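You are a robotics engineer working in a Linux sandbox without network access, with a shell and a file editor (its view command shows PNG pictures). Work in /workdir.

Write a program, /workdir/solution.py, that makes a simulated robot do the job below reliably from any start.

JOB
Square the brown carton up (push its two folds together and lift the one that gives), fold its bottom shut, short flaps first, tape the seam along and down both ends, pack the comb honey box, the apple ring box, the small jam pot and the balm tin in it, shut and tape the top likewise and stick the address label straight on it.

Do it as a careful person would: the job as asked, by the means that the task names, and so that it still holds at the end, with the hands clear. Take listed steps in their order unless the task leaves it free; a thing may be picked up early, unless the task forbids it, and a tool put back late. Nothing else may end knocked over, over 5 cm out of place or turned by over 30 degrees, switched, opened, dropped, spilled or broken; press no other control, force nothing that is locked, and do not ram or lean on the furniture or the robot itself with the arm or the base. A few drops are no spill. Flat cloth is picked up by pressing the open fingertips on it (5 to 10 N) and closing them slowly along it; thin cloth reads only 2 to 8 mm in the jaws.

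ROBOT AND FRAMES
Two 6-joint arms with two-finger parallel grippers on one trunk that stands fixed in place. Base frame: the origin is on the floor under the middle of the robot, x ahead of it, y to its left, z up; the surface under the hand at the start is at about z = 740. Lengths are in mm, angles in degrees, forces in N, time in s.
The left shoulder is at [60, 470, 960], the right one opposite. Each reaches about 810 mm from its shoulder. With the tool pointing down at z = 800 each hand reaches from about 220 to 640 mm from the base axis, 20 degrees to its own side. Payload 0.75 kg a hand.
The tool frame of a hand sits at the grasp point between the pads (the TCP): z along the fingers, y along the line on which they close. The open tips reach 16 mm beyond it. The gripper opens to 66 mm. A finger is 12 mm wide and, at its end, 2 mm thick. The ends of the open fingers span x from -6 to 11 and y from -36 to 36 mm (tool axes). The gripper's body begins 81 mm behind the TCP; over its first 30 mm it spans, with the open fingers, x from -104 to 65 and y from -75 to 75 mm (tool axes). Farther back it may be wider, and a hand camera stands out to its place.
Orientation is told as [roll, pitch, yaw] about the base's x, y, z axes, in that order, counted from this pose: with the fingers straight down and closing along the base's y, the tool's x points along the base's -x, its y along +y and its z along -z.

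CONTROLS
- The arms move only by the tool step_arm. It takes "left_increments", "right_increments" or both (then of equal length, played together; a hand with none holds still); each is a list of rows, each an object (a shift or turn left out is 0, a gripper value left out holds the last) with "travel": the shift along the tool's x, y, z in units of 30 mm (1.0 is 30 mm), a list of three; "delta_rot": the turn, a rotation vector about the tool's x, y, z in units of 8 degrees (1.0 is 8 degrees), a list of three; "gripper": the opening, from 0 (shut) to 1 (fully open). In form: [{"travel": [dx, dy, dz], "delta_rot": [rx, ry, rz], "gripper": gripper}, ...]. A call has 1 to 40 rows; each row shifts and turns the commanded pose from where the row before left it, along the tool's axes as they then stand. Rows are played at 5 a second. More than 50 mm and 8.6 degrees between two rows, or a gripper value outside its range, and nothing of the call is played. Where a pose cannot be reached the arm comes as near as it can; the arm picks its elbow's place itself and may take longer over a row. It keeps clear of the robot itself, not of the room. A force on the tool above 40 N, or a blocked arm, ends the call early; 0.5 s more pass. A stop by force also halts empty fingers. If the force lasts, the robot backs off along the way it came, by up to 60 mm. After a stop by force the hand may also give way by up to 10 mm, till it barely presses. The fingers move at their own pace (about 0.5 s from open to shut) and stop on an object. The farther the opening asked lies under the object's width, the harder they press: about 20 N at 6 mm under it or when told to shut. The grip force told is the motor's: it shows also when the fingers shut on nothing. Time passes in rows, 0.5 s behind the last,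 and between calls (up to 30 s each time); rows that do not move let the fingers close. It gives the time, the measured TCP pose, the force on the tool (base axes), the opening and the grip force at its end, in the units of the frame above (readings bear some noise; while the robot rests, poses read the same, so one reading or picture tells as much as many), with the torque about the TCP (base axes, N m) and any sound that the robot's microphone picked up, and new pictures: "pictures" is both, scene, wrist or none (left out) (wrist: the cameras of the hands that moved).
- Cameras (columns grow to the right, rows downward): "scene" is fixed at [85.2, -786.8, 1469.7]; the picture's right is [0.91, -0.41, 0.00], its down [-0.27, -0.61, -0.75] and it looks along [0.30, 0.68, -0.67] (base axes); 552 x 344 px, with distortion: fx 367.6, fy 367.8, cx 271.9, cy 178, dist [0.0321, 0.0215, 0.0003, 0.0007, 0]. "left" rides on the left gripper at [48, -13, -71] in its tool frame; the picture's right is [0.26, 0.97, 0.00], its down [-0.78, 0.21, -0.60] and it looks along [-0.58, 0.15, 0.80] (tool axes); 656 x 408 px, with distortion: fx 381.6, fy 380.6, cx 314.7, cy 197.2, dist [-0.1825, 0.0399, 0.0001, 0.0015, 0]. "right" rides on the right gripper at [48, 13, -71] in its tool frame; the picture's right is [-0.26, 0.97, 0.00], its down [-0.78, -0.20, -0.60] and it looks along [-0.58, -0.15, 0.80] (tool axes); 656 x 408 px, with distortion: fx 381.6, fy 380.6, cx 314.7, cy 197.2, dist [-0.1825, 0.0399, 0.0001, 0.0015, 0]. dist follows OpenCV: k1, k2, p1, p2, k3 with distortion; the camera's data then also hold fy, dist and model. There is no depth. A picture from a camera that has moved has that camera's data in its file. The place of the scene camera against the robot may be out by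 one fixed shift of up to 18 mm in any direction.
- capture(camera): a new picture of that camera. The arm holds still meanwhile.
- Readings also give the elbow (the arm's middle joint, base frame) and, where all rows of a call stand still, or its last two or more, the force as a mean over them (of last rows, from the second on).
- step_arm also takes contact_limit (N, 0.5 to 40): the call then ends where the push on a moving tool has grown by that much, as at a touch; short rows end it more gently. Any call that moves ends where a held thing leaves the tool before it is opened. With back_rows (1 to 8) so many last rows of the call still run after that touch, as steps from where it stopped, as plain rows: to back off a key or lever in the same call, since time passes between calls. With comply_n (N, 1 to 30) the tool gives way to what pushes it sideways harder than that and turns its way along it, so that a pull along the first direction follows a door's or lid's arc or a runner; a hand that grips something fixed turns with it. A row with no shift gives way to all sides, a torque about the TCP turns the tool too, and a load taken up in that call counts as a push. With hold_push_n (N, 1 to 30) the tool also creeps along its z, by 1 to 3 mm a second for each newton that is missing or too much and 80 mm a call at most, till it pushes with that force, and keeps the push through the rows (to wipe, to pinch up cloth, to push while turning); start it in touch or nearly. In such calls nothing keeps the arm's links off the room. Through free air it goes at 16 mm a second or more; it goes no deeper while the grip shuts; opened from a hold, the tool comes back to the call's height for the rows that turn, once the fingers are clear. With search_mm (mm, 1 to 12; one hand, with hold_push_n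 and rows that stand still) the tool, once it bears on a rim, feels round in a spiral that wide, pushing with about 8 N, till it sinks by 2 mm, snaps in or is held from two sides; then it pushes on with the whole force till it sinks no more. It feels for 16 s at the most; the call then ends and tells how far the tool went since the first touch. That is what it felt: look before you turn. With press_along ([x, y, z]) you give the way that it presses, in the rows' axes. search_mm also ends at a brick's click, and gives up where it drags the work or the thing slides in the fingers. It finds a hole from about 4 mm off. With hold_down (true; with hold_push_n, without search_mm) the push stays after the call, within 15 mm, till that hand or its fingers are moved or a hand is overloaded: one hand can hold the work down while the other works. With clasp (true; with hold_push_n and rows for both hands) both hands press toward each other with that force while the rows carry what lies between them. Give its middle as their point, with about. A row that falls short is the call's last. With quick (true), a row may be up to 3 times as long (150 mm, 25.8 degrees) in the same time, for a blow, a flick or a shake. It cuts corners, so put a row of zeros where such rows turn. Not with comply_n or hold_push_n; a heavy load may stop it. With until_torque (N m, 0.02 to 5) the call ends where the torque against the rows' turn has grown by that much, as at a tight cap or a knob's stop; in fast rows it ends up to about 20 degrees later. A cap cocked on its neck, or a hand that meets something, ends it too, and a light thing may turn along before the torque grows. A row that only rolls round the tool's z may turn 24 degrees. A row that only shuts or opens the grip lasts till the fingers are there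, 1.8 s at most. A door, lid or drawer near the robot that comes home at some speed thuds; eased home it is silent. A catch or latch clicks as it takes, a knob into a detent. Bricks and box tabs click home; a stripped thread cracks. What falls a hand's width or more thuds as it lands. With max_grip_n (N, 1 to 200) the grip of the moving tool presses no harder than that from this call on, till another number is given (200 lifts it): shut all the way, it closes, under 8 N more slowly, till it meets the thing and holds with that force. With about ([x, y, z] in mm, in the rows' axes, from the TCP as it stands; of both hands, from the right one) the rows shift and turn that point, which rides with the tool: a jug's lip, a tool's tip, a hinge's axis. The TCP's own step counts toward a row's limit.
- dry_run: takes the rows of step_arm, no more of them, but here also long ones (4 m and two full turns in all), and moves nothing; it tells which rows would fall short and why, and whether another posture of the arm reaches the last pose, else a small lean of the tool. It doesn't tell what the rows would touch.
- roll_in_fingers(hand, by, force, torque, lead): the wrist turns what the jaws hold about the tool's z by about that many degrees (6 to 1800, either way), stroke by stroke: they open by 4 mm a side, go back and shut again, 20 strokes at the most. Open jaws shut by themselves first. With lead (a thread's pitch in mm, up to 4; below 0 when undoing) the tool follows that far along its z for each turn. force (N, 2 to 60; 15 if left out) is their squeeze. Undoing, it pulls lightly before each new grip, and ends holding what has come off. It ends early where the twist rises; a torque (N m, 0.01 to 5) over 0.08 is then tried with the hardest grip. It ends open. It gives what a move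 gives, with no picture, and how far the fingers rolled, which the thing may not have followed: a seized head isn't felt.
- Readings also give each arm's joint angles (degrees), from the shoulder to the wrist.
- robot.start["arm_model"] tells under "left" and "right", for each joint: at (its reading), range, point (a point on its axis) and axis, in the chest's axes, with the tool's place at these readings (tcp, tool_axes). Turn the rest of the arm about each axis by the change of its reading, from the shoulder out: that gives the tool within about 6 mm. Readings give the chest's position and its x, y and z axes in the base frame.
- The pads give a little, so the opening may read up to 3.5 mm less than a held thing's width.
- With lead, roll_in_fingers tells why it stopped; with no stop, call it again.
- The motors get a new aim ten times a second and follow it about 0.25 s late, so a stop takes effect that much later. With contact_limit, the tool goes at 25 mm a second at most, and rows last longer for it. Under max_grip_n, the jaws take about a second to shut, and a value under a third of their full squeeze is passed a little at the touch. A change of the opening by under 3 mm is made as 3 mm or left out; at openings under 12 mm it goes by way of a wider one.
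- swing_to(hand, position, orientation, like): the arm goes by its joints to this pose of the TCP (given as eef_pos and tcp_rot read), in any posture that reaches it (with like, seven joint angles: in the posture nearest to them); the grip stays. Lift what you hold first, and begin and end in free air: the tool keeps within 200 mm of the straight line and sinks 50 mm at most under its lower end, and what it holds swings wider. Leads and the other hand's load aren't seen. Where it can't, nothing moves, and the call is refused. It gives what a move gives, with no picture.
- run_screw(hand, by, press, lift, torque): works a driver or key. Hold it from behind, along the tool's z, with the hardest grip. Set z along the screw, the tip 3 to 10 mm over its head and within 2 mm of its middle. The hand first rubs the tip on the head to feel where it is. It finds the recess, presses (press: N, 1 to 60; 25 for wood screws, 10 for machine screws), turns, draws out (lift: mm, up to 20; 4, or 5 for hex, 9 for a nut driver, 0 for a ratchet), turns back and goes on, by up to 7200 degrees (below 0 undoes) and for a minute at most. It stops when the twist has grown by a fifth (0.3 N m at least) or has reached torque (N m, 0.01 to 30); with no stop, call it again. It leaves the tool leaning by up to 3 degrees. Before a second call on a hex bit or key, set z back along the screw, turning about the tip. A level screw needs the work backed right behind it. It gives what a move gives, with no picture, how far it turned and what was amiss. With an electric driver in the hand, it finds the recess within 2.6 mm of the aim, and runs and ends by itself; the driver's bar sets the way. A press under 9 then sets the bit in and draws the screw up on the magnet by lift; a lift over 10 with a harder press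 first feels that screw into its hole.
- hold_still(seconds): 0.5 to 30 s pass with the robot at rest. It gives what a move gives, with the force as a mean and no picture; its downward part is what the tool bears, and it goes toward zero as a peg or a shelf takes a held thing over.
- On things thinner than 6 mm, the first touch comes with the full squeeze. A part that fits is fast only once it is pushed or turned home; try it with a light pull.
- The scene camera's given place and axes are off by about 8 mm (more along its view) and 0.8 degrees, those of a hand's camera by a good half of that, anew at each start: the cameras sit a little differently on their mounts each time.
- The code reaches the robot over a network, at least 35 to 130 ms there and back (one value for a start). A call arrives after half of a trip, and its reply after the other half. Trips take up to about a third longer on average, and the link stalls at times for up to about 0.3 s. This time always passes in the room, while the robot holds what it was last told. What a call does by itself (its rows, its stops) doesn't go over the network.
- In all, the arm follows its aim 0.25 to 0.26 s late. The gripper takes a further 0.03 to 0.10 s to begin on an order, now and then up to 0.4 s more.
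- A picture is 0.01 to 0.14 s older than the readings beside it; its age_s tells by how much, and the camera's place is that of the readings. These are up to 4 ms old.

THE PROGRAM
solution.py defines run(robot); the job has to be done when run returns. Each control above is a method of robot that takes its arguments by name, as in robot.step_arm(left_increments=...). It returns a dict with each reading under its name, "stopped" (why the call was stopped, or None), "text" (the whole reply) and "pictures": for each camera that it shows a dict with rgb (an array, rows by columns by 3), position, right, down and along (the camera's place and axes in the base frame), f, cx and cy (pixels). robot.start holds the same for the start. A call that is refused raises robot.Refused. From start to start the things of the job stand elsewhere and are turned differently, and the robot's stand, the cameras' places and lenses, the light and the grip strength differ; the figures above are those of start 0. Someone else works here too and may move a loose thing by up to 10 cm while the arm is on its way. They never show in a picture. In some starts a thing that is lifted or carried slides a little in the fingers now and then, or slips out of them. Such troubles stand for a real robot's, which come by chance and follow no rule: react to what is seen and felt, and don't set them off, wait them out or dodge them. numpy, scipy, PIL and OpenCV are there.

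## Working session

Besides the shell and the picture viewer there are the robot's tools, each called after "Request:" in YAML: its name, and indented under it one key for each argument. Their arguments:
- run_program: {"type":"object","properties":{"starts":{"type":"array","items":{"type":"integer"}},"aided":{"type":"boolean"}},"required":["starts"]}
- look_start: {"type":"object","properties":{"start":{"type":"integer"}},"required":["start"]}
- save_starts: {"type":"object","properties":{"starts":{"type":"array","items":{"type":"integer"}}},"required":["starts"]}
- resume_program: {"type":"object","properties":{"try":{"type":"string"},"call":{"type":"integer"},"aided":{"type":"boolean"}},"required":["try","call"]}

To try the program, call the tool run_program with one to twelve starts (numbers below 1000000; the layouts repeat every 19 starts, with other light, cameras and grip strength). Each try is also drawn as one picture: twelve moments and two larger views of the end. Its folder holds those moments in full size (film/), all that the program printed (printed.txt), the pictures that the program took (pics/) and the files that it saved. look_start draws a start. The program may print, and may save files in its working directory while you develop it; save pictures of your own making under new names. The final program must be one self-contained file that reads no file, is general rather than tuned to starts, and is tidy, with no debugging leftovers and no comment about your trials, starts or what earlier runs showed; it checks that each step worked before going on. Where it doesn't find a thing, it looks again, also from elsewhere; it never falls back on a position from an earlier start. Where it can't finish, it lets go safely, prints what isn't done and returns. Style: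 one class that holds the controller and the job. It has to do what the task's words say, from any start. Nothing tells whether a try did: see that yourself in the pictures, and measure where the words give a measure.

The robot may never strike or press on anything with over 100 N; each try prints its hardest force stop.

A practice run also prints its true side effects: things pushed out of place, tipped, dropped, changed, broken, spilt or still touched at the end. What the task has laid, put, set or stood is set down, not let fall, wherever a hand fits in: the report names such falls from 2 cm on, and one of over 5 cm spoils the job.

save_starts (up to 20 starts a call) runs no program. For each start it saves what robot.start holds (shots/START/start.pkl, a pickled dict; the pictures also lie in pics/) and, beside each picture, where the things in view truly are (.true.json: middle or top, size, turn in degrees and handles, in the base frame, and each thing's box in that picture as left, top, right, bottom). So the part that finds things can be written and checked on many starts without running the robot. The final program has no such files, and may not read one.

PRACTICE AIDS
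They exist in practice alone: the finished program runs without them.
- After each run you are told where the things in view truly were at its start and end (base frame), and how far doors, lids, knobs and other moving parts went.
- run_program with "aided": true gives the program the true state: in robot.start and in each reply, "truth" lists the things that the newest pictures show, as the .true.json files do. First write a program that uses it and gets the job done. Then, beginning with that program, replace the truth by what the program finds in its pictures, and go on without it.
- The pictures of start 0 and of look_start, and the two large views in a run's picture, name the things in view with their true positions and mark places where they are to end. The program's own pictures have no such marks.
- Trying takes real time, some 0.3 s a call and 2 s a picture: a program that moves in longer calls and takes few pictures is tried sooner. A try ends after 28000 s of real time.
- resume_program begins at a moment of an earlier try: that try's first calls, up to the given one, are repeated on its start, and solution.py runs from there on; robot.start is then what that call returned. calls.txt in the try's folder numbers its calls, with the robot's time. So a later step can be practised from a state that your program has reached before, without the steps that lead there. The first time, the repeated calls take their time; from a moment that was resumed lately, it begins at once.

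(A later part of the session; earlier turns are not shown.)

```bash
cd /workdir; cat src/a_head.py src/b_motion.py
```

```text
"""Square a carton up, tape its bottom, pack it, tape its top and label it.

Lengths are in mm and angles in degrees. Poses are true poses in the base frame: the errors of the joint
readings and of the camera mounts are measured on the flat carton first and taken out from then on.
"""
import copy
import itertools
import re
from types import SimpleNamespace

import cv2
import numpy as np
from scipy.spatial.transform import Rotation

HANDS = ('left', 'right')
X, Y, Z = np.eye(3)
TABLE, OPEN, STAND_EDGE = 740., 66., 172.
WORK_PLACE, WORK_YAW = (375., -203.), -69.
LYING_PLACES, LYING_YAW = ((405., -213.), (405., -240.), (380., -250.), (425., -240.)), -80.
LENGTH, WIDTH, FLAP, CARD = 240., 170., 85., 4.
SPRUNG, SHUT = (52, 88, 52, 88), (90, 90, 90, 90)
LEFT_SKEWS, RIGHT_SKEWS = (-12, -17, -7, -22, -27, 7, 12, 17, 22), (0, 6, -6, 12, -12, 18, -18)
OPENING_STYLES = ((0, 15, -15, 30, -30), (0, 20, -20, 35, -35)) * 2
JOINT_RANGE = np.array([[-175, 175], [-104, 70], [2, 178], [-175, 175], [-105, 126], [-175, 175]])
SURVEY = {
    'left': [(39, 21, 55, 11, 113, 28), (40, 10, 89, 18, 94, 23), (23, 47, 66, 79, 89, 50), (35, -7, 129, 95, 52, 33),
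             (71, 18, 94, -15, 22, 146), (69, 22, 78, -18, 66, -21), (48, 15, 94, 5, 30, -105), (29, 33, 78, 45, 59, -151),
             (43, 19, 68, 37, 85, 87), (23, 22, 63, 34, 79, 83), (9, 11, 77, 29, 82, 82), (16, -12, 104, 32, 88, 82)],
    'right': [(24, 7, 76, 13, 113, 12), (-5, 3, 92, -11, 105, -19), (-50, 8, 128, 55, 96, 49), (13, 24, 88, 33, 80, 124),
              (40, -3, 106, 2, 91, 9), (-2, 26, 86, 25, 103, -68), (27, 2, 111, 5, 55, -143), (-42, -12, 138, 32, 73, -136),
              (-46, -6, 97, 22, 108, 44), (-38, 22, 60, 26, 112, 44), (-10, 18, 66, 27, 113, 41), (16, 31, 39, 16, 107, 32)]}
REST = {'left': (45, -5, 90, 0, 80, 0), 'right': (20, -12, 92, 0, 85, 0)}
JOINT_WEIGHT = np.array([1, 1, .8, .4, .5, .25])
GRIPPER_BALLS = [(0, -54, -94, 25), (0, 54, -94, 25), (0, 0, -105, 34), (40, 0, -95, 28), (-80, 0, -106, 29),
                 (-42, 0, -118, 26), (0, 0, -150, 38), (0, 0, -200, 42)]
STAND = [((-300, 150), (-620, 620), (700, 805)), ((-160, -40), (-60, 60), (800, 1800)),
         ((15, 105), (425, 515), (800, 990)), ((15, 105), (-515, -425), (800, 990))]
TOOL_DOWN = np.diag([-1., 1., -1.])
TOOL_IN_WRIST = np.array([[0, 0, 1.], [0, 1, 0], [-1, 0, 0]])
GOODS = {'comb honey box': (85, 56, 30), 'apple ring box': (88, 52, 36), 'small jam pot': (48, 48, 39), 'balm tin': (54, 54, 26)}
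LABEL, LABEL_TOP = (114., 76.), 815.
COLOURS = {
    'pale': lambda tone: (ramp(np.minimum(tone.plain, tone.warm), .11, .06) * ramp(np.abs(tone.green), .06, .03) * ramp(tone.light, 115, 155)
                          * np.maximum(ramp(tone.warm, -.12, -.07), ramp(tone.light, 215, 240))),
    'white': lambda tone: COLOURS['pale'](tone) * ramp(tone.light, 140, 180),
    'grey': lambda tone: ramp(np.abs(tone.warm + .04), .13, .08) * ramp(tone.light, 165, 130),
    'tinted': lambda tone: 1 - COLOURS['white'](tone),
    'yellow': lambda tone: ramp(tone.plain - tone.green, 0, .05) * ramp(tone.green, .02, .045),
    'green': lambda tone: ramp(tone.green, .04, .09) * ramp(tone.plain - tone.green, .04, 0),
    'blue': lambda tone: ramp(tone.warm, -.16, -.24),
    'red': lambda tone: ramp(tone.green, -.06, -.14),
    'orange': lambda tone: ramp(tone.warm, .3, .4) * ramp(tone.green, -.1, -.05),
    'table': lambda tone: ramp(tone.warm, -.04, -.09) * ramp(tone.warm, -.28, -.22) * ramp(np.abs(tone.green), .06, .03)}
NEAR_AREA, FAR_AREA = ((480, -200), (300, 680)), ((660, -250), (180, 250))
PATTERNS = {
    'comb honey box': ([(30, 'pale', (0, 0, 26, 17), None), (30, 'yellow', (0, 0, 42.5, 28), (0, 0, 27, 18)),
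                        (30, 'table', (0, 0, 58, 44), (0, 0, 43, 29))], (0, 180), NEAR_AREA),
    'apple ring box': ([(36, 'pale', (0, 0, 29, 17), None), (36, 'green', (0, 0, 44, 26), (0, 0, 30, 18)),
                        (36, 'table', (0, 0, 60, 42), (0, 0, 45, 27))], (0, 180), NEAR_AREA),
    'small jam pot': ([(39, 'pale', (0, 0, 19, 12), None), (39, 'yellow', (0, 0, 24, 24, 24), (0, 0, 19, 13)),
                       (39, 'table', (0, 0, 40, 40, 40), (0, 0, 25, 25, 25))], (0, 180), NEAR_AREA),
    'balm tin': ([(26, 'pale', (0, 0, 20, 13), None), (26, 'blue', (0, 0, 27, 27, 27), (0, 0, 21, 14)),
                  (26, 'table', (0, 0, 43, 43, 43), (0, 0, 28, 28, 28))], (0, 180), NEAR_AREA),
    'tape gun': ([(58, 'red', (37, 10, 37, 37, 37), None), (54, 'orange', (37, 10, 55, 55, 55), (37, 10, 39, 39, 39)),
                  (44, 'red', (-92, -17, 61, 13), None), (40, 'table', (-102, -17, 66, 30), (-92, -17, 62, 14))], (-180, 180), NEAR_AREA),
    'gun handle': ([(36, 'red', (-92, -17, 61, 13), None), (36, 'table', (-112, -17, 62, 36), (-92, -17, 66, 18))], (-180, 180), NEAR_AREA),
    'label feeder': ([(75, 'white', (0, 0, 57, 38), None), (75, 'grey', (26, 0, 52, 56), (0, 0, 58, 39)),
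                      (75, 'tinted', (0, 0, 65, 46), (0, 0, 57, 38))], (-88, 90), NEAR_AREA),
    'leaflet': ([(12, 'white', (16, 0, 16, 205), None), (12, 'table', (-16, 0, 16, 205), None),
                 (12, 'table', (5, 0, 20, 245), (5, 0, 21, 213))], (-56, 60), FAR_AREA)}
ROLLER, PRESS_SWAY = np.array([141.5, -50.5, 0]), -6.
GUN_BALLS = [(38, 33, 0, 38), (14, 12, 0, 38), (62, 12, 0, 38), (38, -18, 0, 38), (92, -22, 0, 35), (120, -38, 0, 32), (141, -50, 0, 28),
             (-70, -17, 0, 20), (-105, -17, 0, 20), (-140, -17, 0, 20)]
GUN_HANGING, TURNING_PLACE = [(0, 0, 70, 30), (0, 0, 165, 70), (0, 0, 230, 65)], (400., -610.)
GUN_TAPE = [np.array([(x + radius * np.cos(angle), y + radius * np.sin(angle), z) for x, y, radius in discs
                      for angle in np.arange(16) * np.pi / 8 for z in (-24, 24)])
            for discs in ([(38, 10, 53.5)], [(86, 28, 1), (141.5, -50.5, 12.5)])]
GUN_GRIP = np.array([-51.5, -17, -5]), TOOL_DOWN @ Rotation.from_euler('y', -36, degrees=True).as_matrix()


def vec(*values):
    return np.array(values, float)


def unit(v):
    return np.asarray(v, float) / np.linalg.norm(v)


def cos(degrees):
    return np.cos(np.radians(degrees))


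def sin(degrees):
    return np.sin(np.radians(degrees))


def turn(axis, degrees):
    """Rotation matrix about a unit axis."""
    return cv2.Rodrigues(np.asarray(axis, float) * np.radians(degrees))[0]


def turn_vector(rotation):
    return np.degrees(Rotation.from_matrix(rotation).as_rotvec())


def frame(z, x=None, y=None):
    """Axes with the given z and an x or y as near to the given one as can be."""
    z = unit(z)
    y = unit(np.cross(z, np.cross(y, z) if x is None else x))
    return np.column_stack([np.cross(y, z), y, z])


def wrap(degrees, period=360.):
    return (degrees + period / 2) % period - period / 2


def shoulder(hand):
    return vec(60, 470 if hand == 'left' else -470, 960)


def elbow(hand, q):
    return shoulder(hand) + turn(Z, q[0] * (-1 if hand == 'left' else 1)) @ turn(Y, q[1]) @ vec(59.5, 0, 300)


def forward(hand, q):
    """Tool position and axes for six joint angles."""
    side = -1 if hand == 'left' else 1
    lower = turn(Z, side * q[0]) @ turn(Y, q[1] + q[2] - 90)
    wrist = lower @ turn(X, side * q[3]) @ turn(Y, q[4]) @ turn(X, side * q[5])
    return elbow(hand, q) + 300 * lower[:, 0] + 200 * wrist[:, 0], wrist @ TOOL_IN_WRIST


def inverse(hand, position, axes, like=None):
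    """Joint angles for a tool pose, in the posture nearest to like; None beyond reach."""
    side = -1 if hand == 'left' else 1
    wrist = position - 200 * axes[:, 2] - shoulder(hand)
    out, span, upper = np.hypot(*wrist[:2]), np.linalg.norm(wrist), np.hypot(59.5, 300)
    if not 50 < span < upper + 299:
        return None
    heading = np.degrees(np.arctan2(wrist[1], wrist[0]))
    lean = np.arctan2(out, wrist[2]) - np.arccos((upper ** 2 + span ** 2 - 300 ** 2) / (2 * upper * span))
    dip = np.degrees(np.arctan2(upper * np.cos(lean) - wrist[2], out - upper * np.sin(lean)))
    lift = np.degrees(lean - np.arctan2(59.5, 300))
    m = (turn(Z, heading) @ turn(Y, dip)).T @ axes @ TOOL_IN_WRIST.T
    roll, bend, spin = np.degrees([np.arctan2(m[1, 0], -m[2, 0]), np.arccos(np.clip(m[0, 0], -1, 1)),
                                   np.arctan2(m[0, 1], m[0, 2])])
    arm = side * heading, lift, dip + 90 - lift
    postures = [vec(*arm, side * roll, bend, side * spin),
                vec(*arm, wrap(side * roll + 180), -bend, wrap(side * spin + 180))]
    return postures[0] if like is None else min(postures, key=lambda q: np.abs(q - like).sum())


def joint_margin(q):
    return -np.inf if q is None else np.minimum(q - JOINT_RANGE[:, 0], JOINT_RANGE[:, 1] - q).min()


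def ramp(value, none, full):
    """From 0 to 1 as the value goes from none to full."""
    return np.clip((value - none) / (full - none), 0, 1)


def beyond(points, x, y, half_length, half_width, rounding=0.):
    """How far points lie outside a flat box with round corners; below zero inside it."""
    over = np.abs(points - (x, y)) - (half_length - rounding, half_width - rounding)
    return np.linalg.norm(np.maximum(over, 0), axis=-1) + np.minimum(over.max(axis=-1), 0) - rounding


def block(xs, ys, zs):
    """The corners of a box."""
    return np.array([(x, y, z) for x in xs for y in ys for z in zs], float)


def blend(first, second, share):
    """Axes that lie part of the way between two others."""
    return first @ turn(turn_vector(first.T @ second), share)


def pointing(heading, pitch, roll=0.):
    """Tool axes that point along a heading and dip by pitch; without roll the jaws lie level and the camera hangs below."""
    return turn(Z, heading) @ turn(Y, pitch) @ TOOL_IN_WRIST @ turn(Z, roll)


def ski(point, normal, heading, opening, overlap):
    """The pose that lays the fingers' flat side on a point, facing against normal, with the ends overlap past it."""
    along = turn(Z, heading) @ X
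    axes = frame(along - Z * (along @ normal) / normal[2], x=-normal) @ turn(Y, 11.5)
    return tip(point, axes, opening, (8 + .2 * overlap, 0, 17 - overlap))


def tip(point, axes, opening=None, at=(3, 0, 17)):
    """The pose that puts a spot of the tool, by default the fingers' ends, at a point."""
    return point - axes @ vec(*at), axes, opening


class CartonJob:
    """The controller of both arms and the job that they do."""

    def __init__(self, robot):
        self.robot = robot
        self.reading = dict(robot.start)
        self.offset = {hand: np.zeros(6) for hand in HANDS}
        self.mount_error = {name: np.zeros(6) for name in HANDS + ('scene',)}
        self.balance = {name: np.ones(3) for name in self.mount_error}
        self.stand = self.boxes([block(*part) for part in STAND])
        self.load = {hand: [] for hand in HANDS}
        self.sounds, self.misses = [], []
        self.mount, self.things, self.places = {}, {}, {}
        self.carton = self.table = self.gun_home = self.label_grip = self.in_hand = self.style = self.rehearsal = None
        self.aim, self.goal, self.drift, self.trim = {}, {}, {}, {}
        for hand in HANDS:
            self.restart_aim(hand)
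            position, axes = self.read_pose(hand)
            picture = robot.start['pictures'][hand]
            self.mount[hand] = axes.T @ (picture['position'] - position), axes.T @ self.picture_axes(picture)

    # ---------------------------------------------------------------- moving the arms

    def read_pose(self, hand):
        axes = Rotation.from_euler('xyz', self.reading[hand + '_tcp_rot'], degrees=True).as_matrix() @ TOOL_DOWN
        return vec(*self.reading[hand + '_eef_pos']), axes

    def read_joints(self, hand):
        rounded = vec(*self.reading[hand + '_joint angles'])[[0, 1, 3, 4, 5, 6]]
        fine = inverse(hand, *self.read_pose(hand), rounded)
        return rounded if fine is None or np.abs(fine - rounded).max() > .2 else (fine + rounded) / 2

    def pose(self, hand):
        """Where the tool truly is."""
        return forward(hand, self.read_joints(hand) + self.offset[hand])

    def goal_pose(self, hand):
        return forward(hand, self.goal[hand] + self.offset[hand])

    def force(self, hand):
        return vec(*self.reading[hand + '_ft_force'])

    def opening(self, hand):
        return self.reading[hand + '_grip_width']

    def restart_aim(self, hand):
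        """The robot's commanded pose is the measured one, as it is after a stop."""
        self.aim[hand] = self.read_pose(hand)
        self.goal[hand] = self.read_joints(hand)
        self.drift[hand] = np.zeros(6)
        self.trim[hand] = np.zeros(6)

    def anchor(self, hand):
        """Tell the arm to stay where it is."""
        self.restart_aim(hand)
        self.command(hand, *forward(hand, self.goal[hand] + self.lead(hand, self.goal[hand], 0)))

    def command(self, hand, position, axes):
        """Give an arm its commanded pose as an absolute one, so that it is known again after a stop."""
        angles = Rotation.from_matrix(axes @ TOOL_DOWN).as_euler('xyz', degrees=True)
        try:
            self.reading.update(self.robot.swing_to(hand=hand, position=position.tolist(), orientation=angles.tolist(),
                                                    like=self.reading[hand + '_joint angles']))
            self.aim[hand] = position, axes
        except self.robot.Refused:
            self.restart_aim(hand)

    def lead(self, hand, q, drift):
        """How far the command has to be ahead of the joints to make up for their sag and friction."""
        position, axes = forward(hand, q)
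        reach = np.hypot(*(position - 130 * axes[:, 2] - shoulder(hand))[:2])
        ahead = vec(.17, .2 + .0019 * reach, .42, .28, .26, .25) * drift - vec(0, .0026 * reach, .55, -.1, -.1, 0)
        if hand == 'right' and self.in_hand:
            weight = (30 * X - self.in_hand[0]) @ self.in_hand[1]
            heights = [(p + r @ weight)[2] for p, r in (forward(hand, q + nudge) for nudge in np.eye(6))]
            ahead += vec(0, .06, .05, .27, .2, .2) * (heights - (position + axes @ weight)[2])
        return ahead

    def play(self, tracks, pictures='none', **options):
        """Play rows of (joint goal, opening) for one or both hands, leading sag and friction. True if not stopped."""
        if self.rehearsal:
            return self.rehearse_rows(tracks)
        aims = {hand: [] for hand in tracks}
        for hand, track in tracks.items():
            goal, drift, trim = self.goal[hand], self.drift[hand], self.trim[hand]
            for q, opening in track:
                drift = np.clip(drift + (q - goal) / .25, -1, 1)
                trim = trim * np.exp(-np.abs(q - goal).max() / 25)
                goal = q
                aims[hand].append((*forward(hand, q + trim + self.lead(hand, q, drift)), opening, (goal, drift, trim)))
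        rows = []
        last = {hand: self.aim[hand] for hand in tracks}
        for step in zip(*aims.values()):
            step = dict(zip(aims, step))
            shift = {hand: step[hand][0] - last[hand][0] for hand in step}
            swing = {hand: turn_vector(last[hand][1].T @ step[hand][1]) for hand in step}
            parts = int(max(max(np.linalg.norm(shift[hand]) / 49, np.linalg.norm(swing[hand]) / 8.5) for hand in step)) + 1
            for _ in range(parts):
                rows.append({})
                for hand, (_, _, opening, state) in step.items():
                    position, axes = last[hand]
                    row = {'travel': (axes.T @ shift[hand] / parts / 30).tolist(), 'delta_rot': (swing[hand] / parts / 8).tolist()}
                    if opening is not None:
                        row['gripper'] = float(opening / OPEN)
                    last[hand] = position + shift[hand] / parts, axes @ turn(swing[hand], 1 / parts)
                    rows[-1][hand] = row, last[hand], state
        while rows:
            increments = {hand + '_increments': [row[hand][0] for row in rows[:40]] for hand in tracks}
            reply = self.robot.step_arm(pictures='none' if rows[40:] else pictures, **increments, **options)
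            self.reading.update(reply)
            self.sounds += re.findall('rip|snap', reply.get('heard') or '')
            slipped = re.search(r'row (\d+).*held thing', self.reading['stopped'] or '')
            if not slipped and (self.reading['stopped'] or 'out of reach' in self.reading['text']):
                for hand in HANDS if self.reading['stopped'] else tracks:
                    self.anchor(hand)
                return False
            played = max(1, min(int(slipped[1]) if slipped else 40, len(rows)))
            for hand in tracks:
                _, self.aim[hand], (self.goal[hand], self.drift[hand], self.trim[hand]) = rows[played - 1][hand]
            for hand in HANDS if slipped else ():
                self.command(hand, *self.aim[hand])
            rows = rows[played:]
        return True

    def eased(self, hand, track, rest):
        """A track that slows down before its end and then rests."""
        before, (last, opening) = track[-2][0] if len(track) > 1 else self.goal[hand], track[-1]
        return track[:-1] + [(before + share * (last - before), opening) for share in (.6, .88)] + track[-1:] * (1 + rest)

    def move(self, left=None, right=None, speed=150., spin=36., rest=0, **options):
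        """Move in straight lines through waypoints (position, axes[, opening]); both hands keep in step."""
        ways = {hand: way if isinstance(way, list) else [way] for hand, way in zip(HANDS, (left, right)) if way is not None}
        tracks = {hand: [] for hand in ways}
        here = {hand: self.goal_pose(hand) for hand in ways}
        for index in range(max(map(len, ways.values()))):
            legs = {}
            for hand, way in ways.items():
                position, axes, opening = (*way[min(index, len(way) - 1)], None)[:3]
                position = here[hand][0] if position is None else position
                axes = here[hand][1] if axes is None else axes
                legs[hand] = position - here[hand][0], turn_vector(here[hand][1].T @ axes), opening
            count = int(5 * max(max(np.linalg.norm(shift) / speed, np.linalg.norm(swing) / spin)
                                for shift, swing, _ in legs.values()) - 1e-6) + 1
            for hand, (shift, swing, opening) in legs.items():
                position, axes = here[hand]
                for share in np.arange(1, count + 1) / count:
                    here[hand] = position + share * shift, axes @ turn(swing, share)
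                    before = (tracks[hand][-1][0] if tracks[hand] else self.goal[hand]) + self.offset[hand]
                    q = inverse(hand, *here[hand], before)
                    if joint_margin(q) < 0 or np.abs(q - before).max() > 70:
                        raise RuntimeError(f'the {hand} arm cannot reach {here[hand][0].round()}')
                    tracks[hand].append((q - self.offset[hand], opening))
        return self.play({hand: self.eased(hand, track, rest) for hand, track in tracks.items()}, **options)

    def move_both(self, pairs, **options):
        return self.move(*map(list, zip(*pairs)), **options)

    def shift(self, hand, by, opening=None, **options):
        return self.move(**{hand: (self.goal_pose(hand)[0] + by, None, opening)}, **options)

    def grip(self, hand, opening, **options):
        return self.play({hand: [(self.goal[hand], opening)] * 5}, **options)

    def move_joints(self, left=None, right=None, opening=None, rest=0, speed=220., **options):
        """Move by the joints through lists of true joint angles."""
        ways = {hand: np.atleast_2d(way) - self.offset[hand] for hand, way in zip(HANDS, (left, right)) if way is not None}
        tracks = {hand: [] for hand in ways}
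        here = {hand: self.goal[hand] for hand in ways}
        for index in range(max(map(len, ways.values()))):
            legs = {hand: way[min(index, len(way) - 1)] - here[hand] for hand, way in ways.items()}
            count = 1
            for hand, leg in legs.items():
                poses = [forward(hand, here[hand] + leg * share) for share in np.linspace(0, 1, 11)]
                for (p0, r0), (p1, r1) in zip(poses, poses[1:]):
                    count = max(count, int(50 * np.linalg.norm(p1 - p0) / speed) + 1,
                                int(50 * np.linalg.norm(turn_vector(r0.T @ r1)) / 40) + 1, int(np.abs(leg).max() / 14) + 1)
            for hand, leg in legs.items():
                tracks[hand] += [(here[hand] + leg * share, opening) for share in np.arange(1, count + 1) / count]
                here[hand] = here[hand] + leg
        return self.play({hand: self.eased(hand, track, rest) for hand, track in tracks.items()}, **options)

    def feel_down(self, *hands):
        """Lower the finger ends in small steps till they rest on something. Gives the height at which each hand feels it."""
        def height(hand):
            position, axes = self.goal_pose(hand) if self.rehearsal else self.pose(hand)
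            return (position + block((-2, 8), vec(-1, 1) * (self.opening(hand) / 2 + 2), [17]) @ axes.T)[:, 2].min()

        if self.rehearsal:
            return [height(hand) - 9 for hand in hands]
        lags, free, going = dict.fromkeys(hands, 0.), {}, hands
        for _ in range(12):
            before = {hand: height(hand) for hand in going}
            if going:
                self.move(**{hand: (self.goal_pose(hand)[0] - 2.5 * Z, None) for hand in going}, rest=1)
            lags = {hand: lags[hand] + 2.5 - (before[hand] - height(hand)) for hand in going}
            going = [hand for hand in going if (lags[hand] < 3 or before[hand] - height(hand) > 1.2)
                     and self.force(hand)[2] < free.setdefault(hand, self.force(hand)[2]) + 11]
        return [height(hand) for hand in hands]

    def settle(self, *hands, tolerance=1.5):
        """Trim the commands till the tools rest within tolerance of their goals."""
        for _ in range(3):
            off = [hand for hand in hands if np.linalg.norm(self.pose(hand)[0] - self.goal_pose(hand)[0]) > tolerance]
            if not off or self.rehearsal:
                return
            for hand in off:
                error = self.goal[hand] - self.read_joints(hand)
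                error[np.abs(error) < vec(.08, .08, .1, .3, .3, .6)] = 0
                sliding = self.drift[hand] * np.sign(error) > .9
                self.trim[hand] = self.trim[hand] + .8 * error * sliding
                self.drift[hand] = np.where(error == 0, self.drift[hand], np.sign(error))
            self.play({hand: [(self.goal[hand], None)] * 3 for hand in off})
```

```bash
cd /workdir; cat src/e_room.py src/e_survey.py
```

```text
    # ---------------------------------------------------------------- keeping clear of things

    def arm_balls(self, hand, q, opening):
        """Balls (x, y, z, radius) that cover an arm: its fingers (the first eight), the rest of it, and its load."""
        position, axes = forward(hand, q)
        balls = [(3, side * (opening / 2 + out), z, radius) for side in (-1, 1)
                 for out, z, radius in ((2, 11, 7), (5, -8, 12), (11, -32, 19), (12, -60, 22))]
        balls = np.array(balls + GRIPPER_BALLS + self.load[hand], float)
        balls[:, :3] = position + balls[:, :3] @ axes.T
        forearm = np.linspace(position - 200 * axes[:, 2], elbow(hand, q), 6)[1:]
        return np.vstack([balls[:16], np.column_stack([forearm, np.full(5, 40.)]), balls[16:]])

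    @staticmethod
    def boxes(solids):
        """Middles, axes and half sizes of boxes that are given by their corners."""
        solids = np.array(solids).reshape(-1, 8, 3)
        edges = (solids[:, [4, 2, 1]] - solids[:, :1]).transpose(0, 2, 1)
        sizes = np.linalg.norm(edges, axis=1)
        return solids.mean(axis=1), edges / sizes[:, None], sizes / 2

    @staticmethod
    def gap(balls, boxes):
        """The least distance between balls and boxes."""
        middles, axes, halves = boxes
        over = np.abs((balls[None, :, :3] - middles[:, None]) @ axes) - halves[:, None]
        return (np.linalg.norm(np.maximum(over, 0), axis=2) + np.minimum(over.max(axis=2), 0) - balls[:, 3]).min(initial=np.inf)

    def obstacles(self, *leave_out):
        return self.boxes([solid for name, solids in self.things.items() if name not in leave_out for solid in solids])

    def clearance(self, name):
        """How far a thing is from the others."""
        own, others = self.things[name], [solid for other, solids in self.things.items() if other != name for solid in solids]
        return min(self.gap(np.pad(np.vstack(a), ((0, 0), (0, 1))), self.boxes(b)) for a, b in ((own, others), (others, own)))

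    def room(self, q, balls, obstacles, other=None):
        """The least room, in mm or degrees, to the joints' ends, the robot's stand, the table, things and the other arm."""
        least = min(joint_margin(q) - 3, q[2] - 22, q[4] - 10, self.gap(balls, self.stand) - 38, self.gap(balls, obstacles),
                    (balls[8:21, 2] - balls[8:21, 3]).min() - TABLE - 5)
        if other is not None:
            apart = np.linalg.norm(balls[:, None, :3] - other[None, :, :3], axis=2) - balls[:, 3:] - other[:, 3]
            least = min(least, apart[:21, :21].min() - 20, apart.min() - 10)
        return least

    def leeway(self, left=None, right=None, touch=()):
        """The least room along poses (position, axes[, opening]). The fingers and their load may touch the named things."""
        ways = {hand: way if isinstance(way, list) else [way] for hand, way in zip(HANDS, (left, right)) if way is not None}
        others, touched = self.obstacles(*touch), self.obstacles(*(set(self.things) - set(touch)))
        least, before = np.inf, {}
        for index in range(max(map(len, ways.values()))):
            other = None
            for hand, way in ways.items():
                position, axes, opening = (*way[min(index, len(way) - 1)], None)[:3]
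                q = inverse(hand, position, axes)
                if q is None or np.abs(q - before.get(hand, q)).max() > 100:
                    return -1000. + index
                balls = self.arm_balls(hand, q, self.opening(hand) if opening is None else opening)
                least = min(least, self.room(q, balls, others, other), self.gap(balls[8:21], touched))
                before[hand], other = q, balls
        return least

    def rehearse_rows(self, tracks):
        """Follow rows in thought alone, and note the least room that each arm has on them."""
        obstacles, least = self.obstacles(*self.rehearsal.touch), dict.fromkeys(tracks, np.inf)
        for step in list(zip(*tracks.values()))[::-2][::-1]:
            for hand, (q, opening) in zip(tracks, step):
                self.goal[hand] = q
                self.reading[hand + '_grip_width'] = self.opening(hand) if opening is None else opening
            joints = {hand: self.goal[hand] + self.offset[hand] for hand in HANDS}
            balls = {hand: self.arm_balls(hand, joints[hand], self.opening(hand)) for hand in HANDS}
            for hand in tracks:
                least[hand] = min(least[hand], self.room(joints[hand], balls[hand], obstacles, balls[HANDS[hand == 'left']]))
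        self.rehearsal.rooms += least.values()
        return True

    def rehearse(self, action, style, touch):
        """Go through an action on a copy of the job that moves nothing. Gives how cramped it is and its least room."""
        twin = copy.copy(self)
        twin.goal, twin.things, twin.places, twin.load, twin.reading = map(dict, (self.goal, self.things, self.places, self.load, self.reading))
        twin.rehearsal = SimpleNamespace(touch=touch, rooms=[])
        try:
            getattr(twin, action.__name__)(*style)
        except RuntimeError:
            return 1e9 - len(twin.rehearsal.rooms), -np.inf
        return np.exp(-np.maximum(twin.rehearsal.rooms, -40) / 3).sum(), min(twin.rehearsal.rooms)

    def best_style(self, action, *choices, touch=('carton',)):
        """The values that leave an action the most room, one from each list of choices; earlier ones are preferred."""
        known = {}

        def cost(picks):
            if picks not in known:
                known[picks] = self.rehearse(action, [row[pick] for row, pick in zip(choices, picks)], touch)
            return known[picks][0] + .02 * sum(picks)

        picks = (0,) * len(choices)
        for index in list(range(len(choices))) * 3:
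            picks = min((picks[:index] + (pick,) + picks[index + 1:] for pick in range(len(choices[index]))), key=cost)
        return known[picks][1], [row[pick] for row, pick in zip(choices, picks)]

    def perform(self, action, *choices, **options):
        """Do an action in the style that leaves it the most room."""
        room, style = self.best_style(action, *choices, **options)
        if room < -8:
            raise RuntimeError('there is no room to ' + action.__name__.replace('_', ' '))
        return action(*style)

    def travel(self, hand, position, axes, opening=None, **options):
        """Take an arm through free air to a pose, by the shortest of many ways that keeps clear of everything."""
        start, goal = self.goal[hand] + self.offset[hand], inverse(hand, position, axes)
        if joint_margin(goal) < 0:
            raise RuntimeError(f'the {hand} arm cannot reach {position.round()}')
        if self.rehearsal:
            return self.play({hand: [(goal - self.offset[hand], opening)]})
        width = max(self.opening(hand), opening or 0)
        partner = HANDS[hand == 'left']
        other = self.arm_balls(partner, self.goal[partner] + self.offset[partner], self.opening(partner))
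        obstacles, legs = self.obstacles(), {}

        def room(q):
            balls = self.arm_balls(hand, q, width)
            return min(self.room(q, balls, obstacles, other), (balls[:, 2] - balls[:, 3]).min() - TABLE)

        def leg(a, b):
            key = a.tobytes(), b.tobytes()
            if key not in legs:
                steps = np.linspace(a, b, int(np.abs((b - a) * JOINT_WEIGHT).max() / 2.5) + 3)
                legs[key] = min(room(q) - min(12, ends + 1.5 * min(np.abs(q - start).max(), np.abs(q - goal).max())) for q in steps)
            return legs[key]

        def detours(q):
            place, turned = forward(hand, q)
            home = unit((shoulder(hand) - place) * (1, 1, 0))
            shifts = [Z * 50, Z * 120, Z * 190, -60 * turned[:, 2], Z * 90 - 70 * turned[:, 2], Z * 70 + home * 90, Z * 150 + home * 130]
            return [[]] + [[q] for q in (inverse(hand, place + shift, turned) for shift in shifts) if joint_margin(q) > 3]

        ends = min(room(start), room(goal)) - 2
        ways = [[start, *first, *middle, *last, goal] for first in detours(start) for last in detours(goal)
                for middle in ([], [vec(*REST[hand])], [np.r_[REST[hand][:3], (start + goal)[3:] / 2]])]
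        ways.sort(key=lambda way: np.abs(np.diff(way, axis=0) * JOINT_WEIGHT).sum() + 5 * len(way))
        for shortfall in (0, -6):
            for way in ways:
                if all(leg(a, b) >= shortfall for a, b in zip(way, way[1:])):
                    return self.move_joints(**{hand: way[1:]}, opening=opening, speed=130 if self.load[hand] else 220, **options)
        raise RuntimeError(f'the {hand} arm finds no free way to {position.round()}')

    def drag(self, name, spot, shift, spin=0, tilts=(0, 9, -9)):
        """Slide a thing over the table with the finger ends pressed on a spot of its top. False if no hand has room to."""
        def way(swing, tilt):
            return [tip(spot + share * shift + up * Z, turn(Z, swing + share * spin) @ frame(-Z, x=X) @ turn(Y, tilt), 30 if spin else 16)
                    for share, up in ((0, 70), (0, 25), (0, 9), (0, -3), (1, -3), (1, 70))]

        own = self.things.pop(name)
        room, hand, poses = max(((min(15, self.leeway(**{hand: way(swing, tilt)})) - abs(tilt) / 3, hand, way(swing, tilt))
                                 for hand in HANDS[::-1] for swing in range(0, 360, 20) for tilt in tilts), key=lambda option: option[0])
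        self.things[name] = own
        if room > 0:
            self.park(HANDS[hand == 'left'])
            self.travel(hand, *poses[0])
            self.move(**{hand: poses[1]}, rest=1)
            self.settle(hand)
            self.move(**{hand: poses[2]}, speed=30, rest=1)
            higher = (self.feel_down(hand)[0] - spot[2]) * Z
            self.move(**{hand: [(position + higher, axes) for position, axes, _ in poses[3:5]]}, speed=35, spin=10, rest=1)
            self.move(**{hand: poses[5]})
        return room > 0

    def park(self, *hands):
        for hand in hands:
            if np.abs(self.goal[hand] + self.offset[hand] - REST[hand]).max() > 3:
                self.travel(hand, *forward(hand, REST[hand]))

    # ---------------------------------------------------------------- finding things

    def survey(self):
        """Look at the table from many sides. Gives the shots."""
        shots = []
        for index, (left, right) in enumerate(zip(SURVEY['left'], SURVEY['right'])):
            scene = index in (1, 7)
            self.move_joints(left, right, opening=OPEN, rest=2, pictures='both' if scene else 'wrist')
            shots += [self.shot(name) for name in HANDS + ('scene',) * scene]
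        return shots

    def surface(self, shots, colour, xs, ys, z):
        """A level grid's share of a colour, blended from the shots that face it best; nan where none sees it."""
        spots = np.stack(np.meshgrid(xs, ys, [z], indexing='ij'), axis=-1)[:, :, 0]
        total, weights = np.zeros((2, len(xs), len(ys)), np.float32)
        for shot in shots:
            pixels, height = self.project(shot, spots), max(shot.eye[2] - z, 1)
            weight = self.sample(shot.seen, pixels) * (height ** 2 / ((spots - shot.eye) ** 2).sum(axis=2)) ** 3 * (300 / height) ** 2
            if weight.any():
                total += weight * COLOURS[colour](self.tones(shot, pixels))
                weights += weight
        return np.where(weights > 1e-3, total / np.maximum(weights, 1e-3), np.nan)

    def match(self, shots, zones, middle, reach, yaws, step, others=()):
        """Where a pattern fits best, seen from above: a score from 0 to 1, and x, y and yaw.

        Each zone of the pattern has a height, a colour, a box that it fills and a box that it leaves out.
        A fit counts less where one of the other named goods is known to lie.
        """
        half = int(max(np.hypot(*(np.abs(zone[2][:2]) + zone[2][2:4])) for zone in zones) / step) + 1
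        xs, ys = (centre + step * np.arange(-int(far / step) - half, int(far / step) + half + 1) for centre, far in zip(middle, reach))
        views = [np.nan_to_num(self.surface(shots, colour, xs, ys, TABLE + height), nan=.25) for height, colour, _, _ in zones]
        cells = np.stack(np.meshgrid(*[np.arange(-half, half + 1.) * step] * 2, indexing='ij'), axis=-1)
        spots = np.stack(np.meshgrid(xs[half:-half], ys[half:-half], indexing='ij'), axis=-1)
        best, likely = (-1., None), 1.
        for other in others:
            on_other = (spots - self.places[other][:2]) @ turn(Z, self.places[other][2])[:2, :2]
            likely = likely * np.where(beyond(on_other, 0, 0, *vec(*GOODS[other][:2]) / 2) < 12, .4, 1)
        for yaw in yaws:
            local, score = cells @ turn(Z, yaw)[:2, :2], likely
            for view, (_, _, fills, spares) in zip(views, zones):
                mask = ramp(beyond(local, *fills), step / 2, -step / 2) * (ramp(beyond(local, *spares), -step / 2, step / 2) if spares else 1)
                score = score * np.maximum(cv2.matchTemplate(view, (mask / mask.sum()).astype(np.float32), cv2.TM_CCORR), .01)
            i, j = np.unravel_index(score.argmax(), score.shape)
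            if score[i, j] > best[0]:
                best = float(score[i, j]), vec(xs[half + i], ys[half + j], yaw)
        return best[0] ** (1 / len(zones)), best[1]

    def sight(self, name, shots, near=None):
        """How surely a thing is seen, from 0 to 1, and its place (x, y, yaw): anywhere in its area or near a known place."""
        zones, yaws, area = PATTERNS[name]
        others = [other for other in GOODS if other != name and other in self.things]
        _, place = self.match(shots, zones, *(area if near is None else (near[:2], (125, 125))), range(*yaws, 8), 3., others)
        return self.match(shots, zones, place[:2], (9, 9), place[2] + np.arange(-7, 7.1), 1., others)

    def find(self, name, shots, near=None):
        """The place of a thing; None if it isn't seen."""
        score, place = self.sight(name, shots, near)
        return place if score > .5 else None

    def find_table(self, shots):
        """The outline of the table's top."""
        share = self.surface(shots, 'table', np.arange(100, 1000, 5.), np.arange(-1000, 600, 5.), TABLE)
        patches = cv2.morphologyEx((np.nan_to_num(share) > .5).astype(np.uint8), cv2.MORPH_OPEN, np.ones((7, 7)))
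        return cv2.convexHull((np.argwhere(patches) * 5 + (100, -1000)).astype(np.float32))

    def on_table(self, place):
        """How far a place is from the table's edge; below zero beyond it."""
        return cv2.pointPolygonTest(self.table, (float(place[0]), float(place[1])), True)

    @staticmethod
    def solids(name, place):
        """The boxes that a thing fills at a place."""
        if name in GOODS:
            length, width, height = GOODS[name]
            parts = [block((-length / 2, length / 2), (-width / 2, width / 2), (0, height))]
        elif name == 'tape gun':
            parts = [block((-17, 93), (-48, 63), (0, 60)), block((93, 154), (-63, 5), (0, 58)), block((-154, -17), (-30, -4), (0, 49))]
        elif name == 'label feeder':
            parts = [block((-33, 86), (-61, 61), (0, 76)), block((-57, -33), (-38, 38), (70, 78))]
        else:
            parts = [vec(107, 0, 132) + block((-20, 0), (-215, 215), (-160, 165)) @ turn(Y, 33).T]
        return [vec(*place[:2], TABLE) + part @ turn(Z, place[2]).T for part in parts]

    def note(self, name, place):
        self.places[name] = vec(*place)
        self.things[name] = self.solids(name, place)

    def view(self, hand, target, heading, elevation, distance):
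        """Take a hand's camera to where it sees a target from about this side and height. Gives its shots: one, or none."""
        here, partner, options = self.goal[hand] + self.offset[hand], HANDS[hand == 'left'], []
        other, obstacles = self.arm_balls(partner, self.goal[partner] + self.offset[partner], self.opening(partner)), self.obstacles()
        for swing, rise, far, roll in itertools.product((0, 25, -25, 50, -50), (0, 12, -12, 25), (1, .8, 1.2), range(0, 360, 30)):
            looking = turn(Z, heading + swing) @ turn(Y, -elevation - rise) @ frame(-X, x=Y)
            axes = looking @ turn(Z, roll) @ turn(X, -8) @ self.mount[hand][1].T
            q = inverse(hand, target - looking[:, 2] * distance * far - axes @ self.mount[hand][0], axes)
            if joint_margin(q) > 10:
                options.append((abs(swing) + 1.5 * abs(rise) + 90 * abs(far - 1) + .2 * np.abs((q - here) * JOINT_WEIGHT).sum(), tuple(q)))
        roomy = (q for _, q in sorted(options) if self.room(vec(*q), self.arm_balls(hand, q, OPEN), obstacles, other) > 18)
        for q in itertools.islice(roomy, 4):
            try:
                self.travel(hand, *forward(hand, q), None if self.load[hand] else OPEN, rest=2, pictures='wrist')
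                return [self.shot(hand)]
            except RuntimeError:
                continue
        return []

    def view_from_above(self, spot, heading=180):
        """A steep look at a spot on the table, with the free hand on its side."""
        hand = min(HANDS, key=lambda hand: np.linalg.norm(shoulder(hand)[:2] - spot[:2]) + 2000 * bool(self.load[hand]))
        return self.view(hand, vec(*spot[:2], TABLE + 40), heading, 68, 320)

    def search(self, name, shots=(), look=None):
        """Find and note a thing: in the given shots, else in new ones of its likeliest place, else all over the table. Gives the shots."""
        last, shots, look = self.places.get(name), list(shots), look or name
        place = self.find(look, shots, last) if shots else None
        for heading in (180, 90, -90):
            if place is None:
                last = self.sight(look, shots)[1] if last is None else last
                shots = (shots if heading != 180 else []) + self.view_from_above(last, heading)
                place = self.find(look, shots, last)
        for spot in itertools.product((350, 560), (300, 50, -200, -450, -700)[::1 if name in GOODS else -1]):
            if place is None:
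                shots = self.view_from_above(spot) + self.look('scene')
                place = self.find(look, shots)
        if place is None:
            raise RuntimeError(f'the {name} is nowhere to be seen')
        self.renote(name, place)
        return shots

    def renote(self, name, place):
        """Note a new sighting; a good that looks alike from several sides keeps the turn that is nearest to its last."""
        if name in GOODS and name in self.places:
            last = self.places[name][2]
            place[2] = last + (wrap(place[2] - last, 180) if GOODS[name][0] > GOODS[name][1] else 0)
        self.note(name, place)

    def still_there(self, name, hand):
        """Look at a thing just before taking it. False if it isn't where the hand was going."""
        last, shots = self.places[name], self.look(hand, *['scene'] * (name == 'label feeder'))
        score, place = self.sight(name, shots, last)
        if score <= .6:
            score, place = self.match(shots, PATTERNS[name][0], last[:2], (30, 30), last[2:], 2.)
        near = score > .3 and np.linalg.norm(place[:2] - last[:2]) < (10 if score > .6 else 14)
        if near and score > .6:
            self.renote(name, place)
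        return near and abs(wrap(self.places[name][2] - last[2])) < 8 or self.found_unmoved(name, hand, last)

    def found_unmoved(self, name, hand, last):
        """Take a better look at a thing that seems to have moved. True, with the hand back in place, if it hasn't."""
        (position, axes), opening = self.goal_pose(hand), self.opening(hand)
        self.shift(hand, 60 * Z)
        self.search(name)
        if np.linalg.norm(self.places[name][:2] - last[:2]) > 5 or abs(wrap(self.places[name][2] - last[2])) > 4:
            return False
        self.park(HANDS[hand == 'left'])
        self.travel(hand, position + 60 * Z, axes, min(opening, OPEN))
        self.shift(hand, -60 * Z, speed=90, rest=1)
        return True

    # ---------------------------------------------------------------- keeping track of the carton

    @staticmethod
    def shape(middle, axes, square, flaps):
        return SimpleNamespace(middle=middle, axes=axes, square=square, flaps=np.array(flaps, float))

    def lying(self, x, y, yaw, square):
        """The open carton lying on its front wall, whose middle is at x and y."""
        middle = vec(x, y, TABLE + 3.5) + turn(Z, yaw) @ vec(cos(square), 0, sin(square)) * WIDTH / 2
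        return self.shape(middle, turn(Z, yaw), square, np.zeros((2, 4)))

    def changed(self, **changes):
        return self.shape(**{**vars(self.carton), **changes})

    def with_flaps(self, front, right, back, left):
        return self.changed(flaps=[(front, right, back, left), self.carton.flaps[1]])

    def note_carton(self, carton):
        self.carton = carton
        self.things['carton'] = self.carton_solids(**vars(carton))

    def carton_yaw(self):
        return np.degrees(np.arctan2(self.carton.axes[1, 0], self.carton.axes[0, 0]))

    def rough_shift(self, shots, carton):
        """The shift and turn of a carton that put the most of it on card and the least on the bare table."""
        middle, spots = carton.middle, np.array(self.carton_solids(**vars(carton)))
        spots = np.vstack([.9 * spots + .1 * spots.mean(axis=1, keepdims=True), (spots + spots[:, [2, 3, 6, 7, 0, 1, 4, 5]]) / 2]).reshape(-1, 3)
        shifts = np.array(list(itertools.product(range(-120, 121, 12), range(-120, 121, 12), [0])))
        votes = [cv2.GaussianBlur(((card - 1.5 * table) * shot.seen).astype(np.float32), (0, 0), 3)
                 for shot in shots for card, table, _ in [self.card_on_table(shot)]]
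        best = -np.inf, None
        for spin in range(-30, 31, 6):
            points = middle + (spots - middle) @ turn(Z, spin).T + shifts[:, None]
            score = sum(self.sample(vote, self.project(shot, points)).mean(axis=1) for shot, vote in zip(shots, votes))
            score = score - np.linalg.norm(shifts, axis=1) / 900 - abs(spin) / 300
            best = max(best, (score.max(), (*shifts[score.argmax(), :2], spin)), key=lambda option: option[0])
        return vec(*best[1])

    def fit_carton(self, shots, guess):
        """Fit a guess of the carton to the shots: how many spots of its outline agree, how many are in view, and the carton."""
        def shape(numbers):
            height = TABLE + 3.5 + WIDTH / 2 * sin(numbers[3]) if guess.axes[2, 2] > .5 else guess.middle[2]
            return self.shape(vec(*numbers[:2], height), turn(Z, numbers[2]) @ guess.axes, numbers[3], numbers[4:].reshape(2, 4))

        shut = guess.flaps > 85
        start = np.r_[guess.middle[:2], 0, guess.square, guess.flaps.ravel()]
        spread = np.r_[30, 30, 10, .5 if shut.any() or guess.square < 5 else 12, np.where(shut, .5, [[14], [5]]).ravel()]
        numbers, agree, in_view = max((self.fit(shots, lambda numbers: self.carton_solids(**vars(shape(numbers))), start + np.pad(shift, (0, 9)),
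                                                spread, self.card_on_anything, (28, 18, 10, 5, 3))
                                       for shift in (np.zeros(3), self.rough_shift(shots, guess))), key=lambda result: result[1])
        return agree, in_view, shape(np.r_[numbers[:4], np.where(shut.ravel(), 90, np.minimum(numbers[4:], 84))])

    def recognise(self, shots, enough, or_else=()):
        """Note how the shots show the carton: about as expected, or else. False if too little of its outline fits."""
        agree, in_view, carton = max((self.fit_carton(shots, guess) for guess in (self.carton, *or_else)), key=lambda fit: fit[0])
        if agree > enough * max(in_view, 100):
            self.note_carton(carton)
        return self.carton is carton

    def locate(self, *hands, or_else=()):
        """Look at the carton with all cameras, those of these hands taken to a good view, and note how it is. Gives the shots."""
        shots = []
        for elevation, enough in ((52, .5), (72, .36)):
            for hand in hands:
                shots += self.view(hand, self.carton.middle + 20 * Z, 105 if hand == 'left' else -105, elevation, 430)
            shots += self.look('scene', *(hand for hand in HANDS if hand not in hands))
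            if self.recognise(shots, enough, or_else):
                return shots
        raise RuntimeError('the carton is not as it should be')

    def carton_moved(self):
        """Look at the carton just before touching it. True if it isn't where the hands were going."""
        old = self.carton
        agree, in_view, new = self.fit_carton(self.look('scene', *HANDS), old)
        if agree > .4 * in_view and np.abs(np.array(self.carton_solids(**vars(new))) - self.things['carton'])[::3].max() < 8:
            return False
        self.locate(*HANDS)
        return True
```

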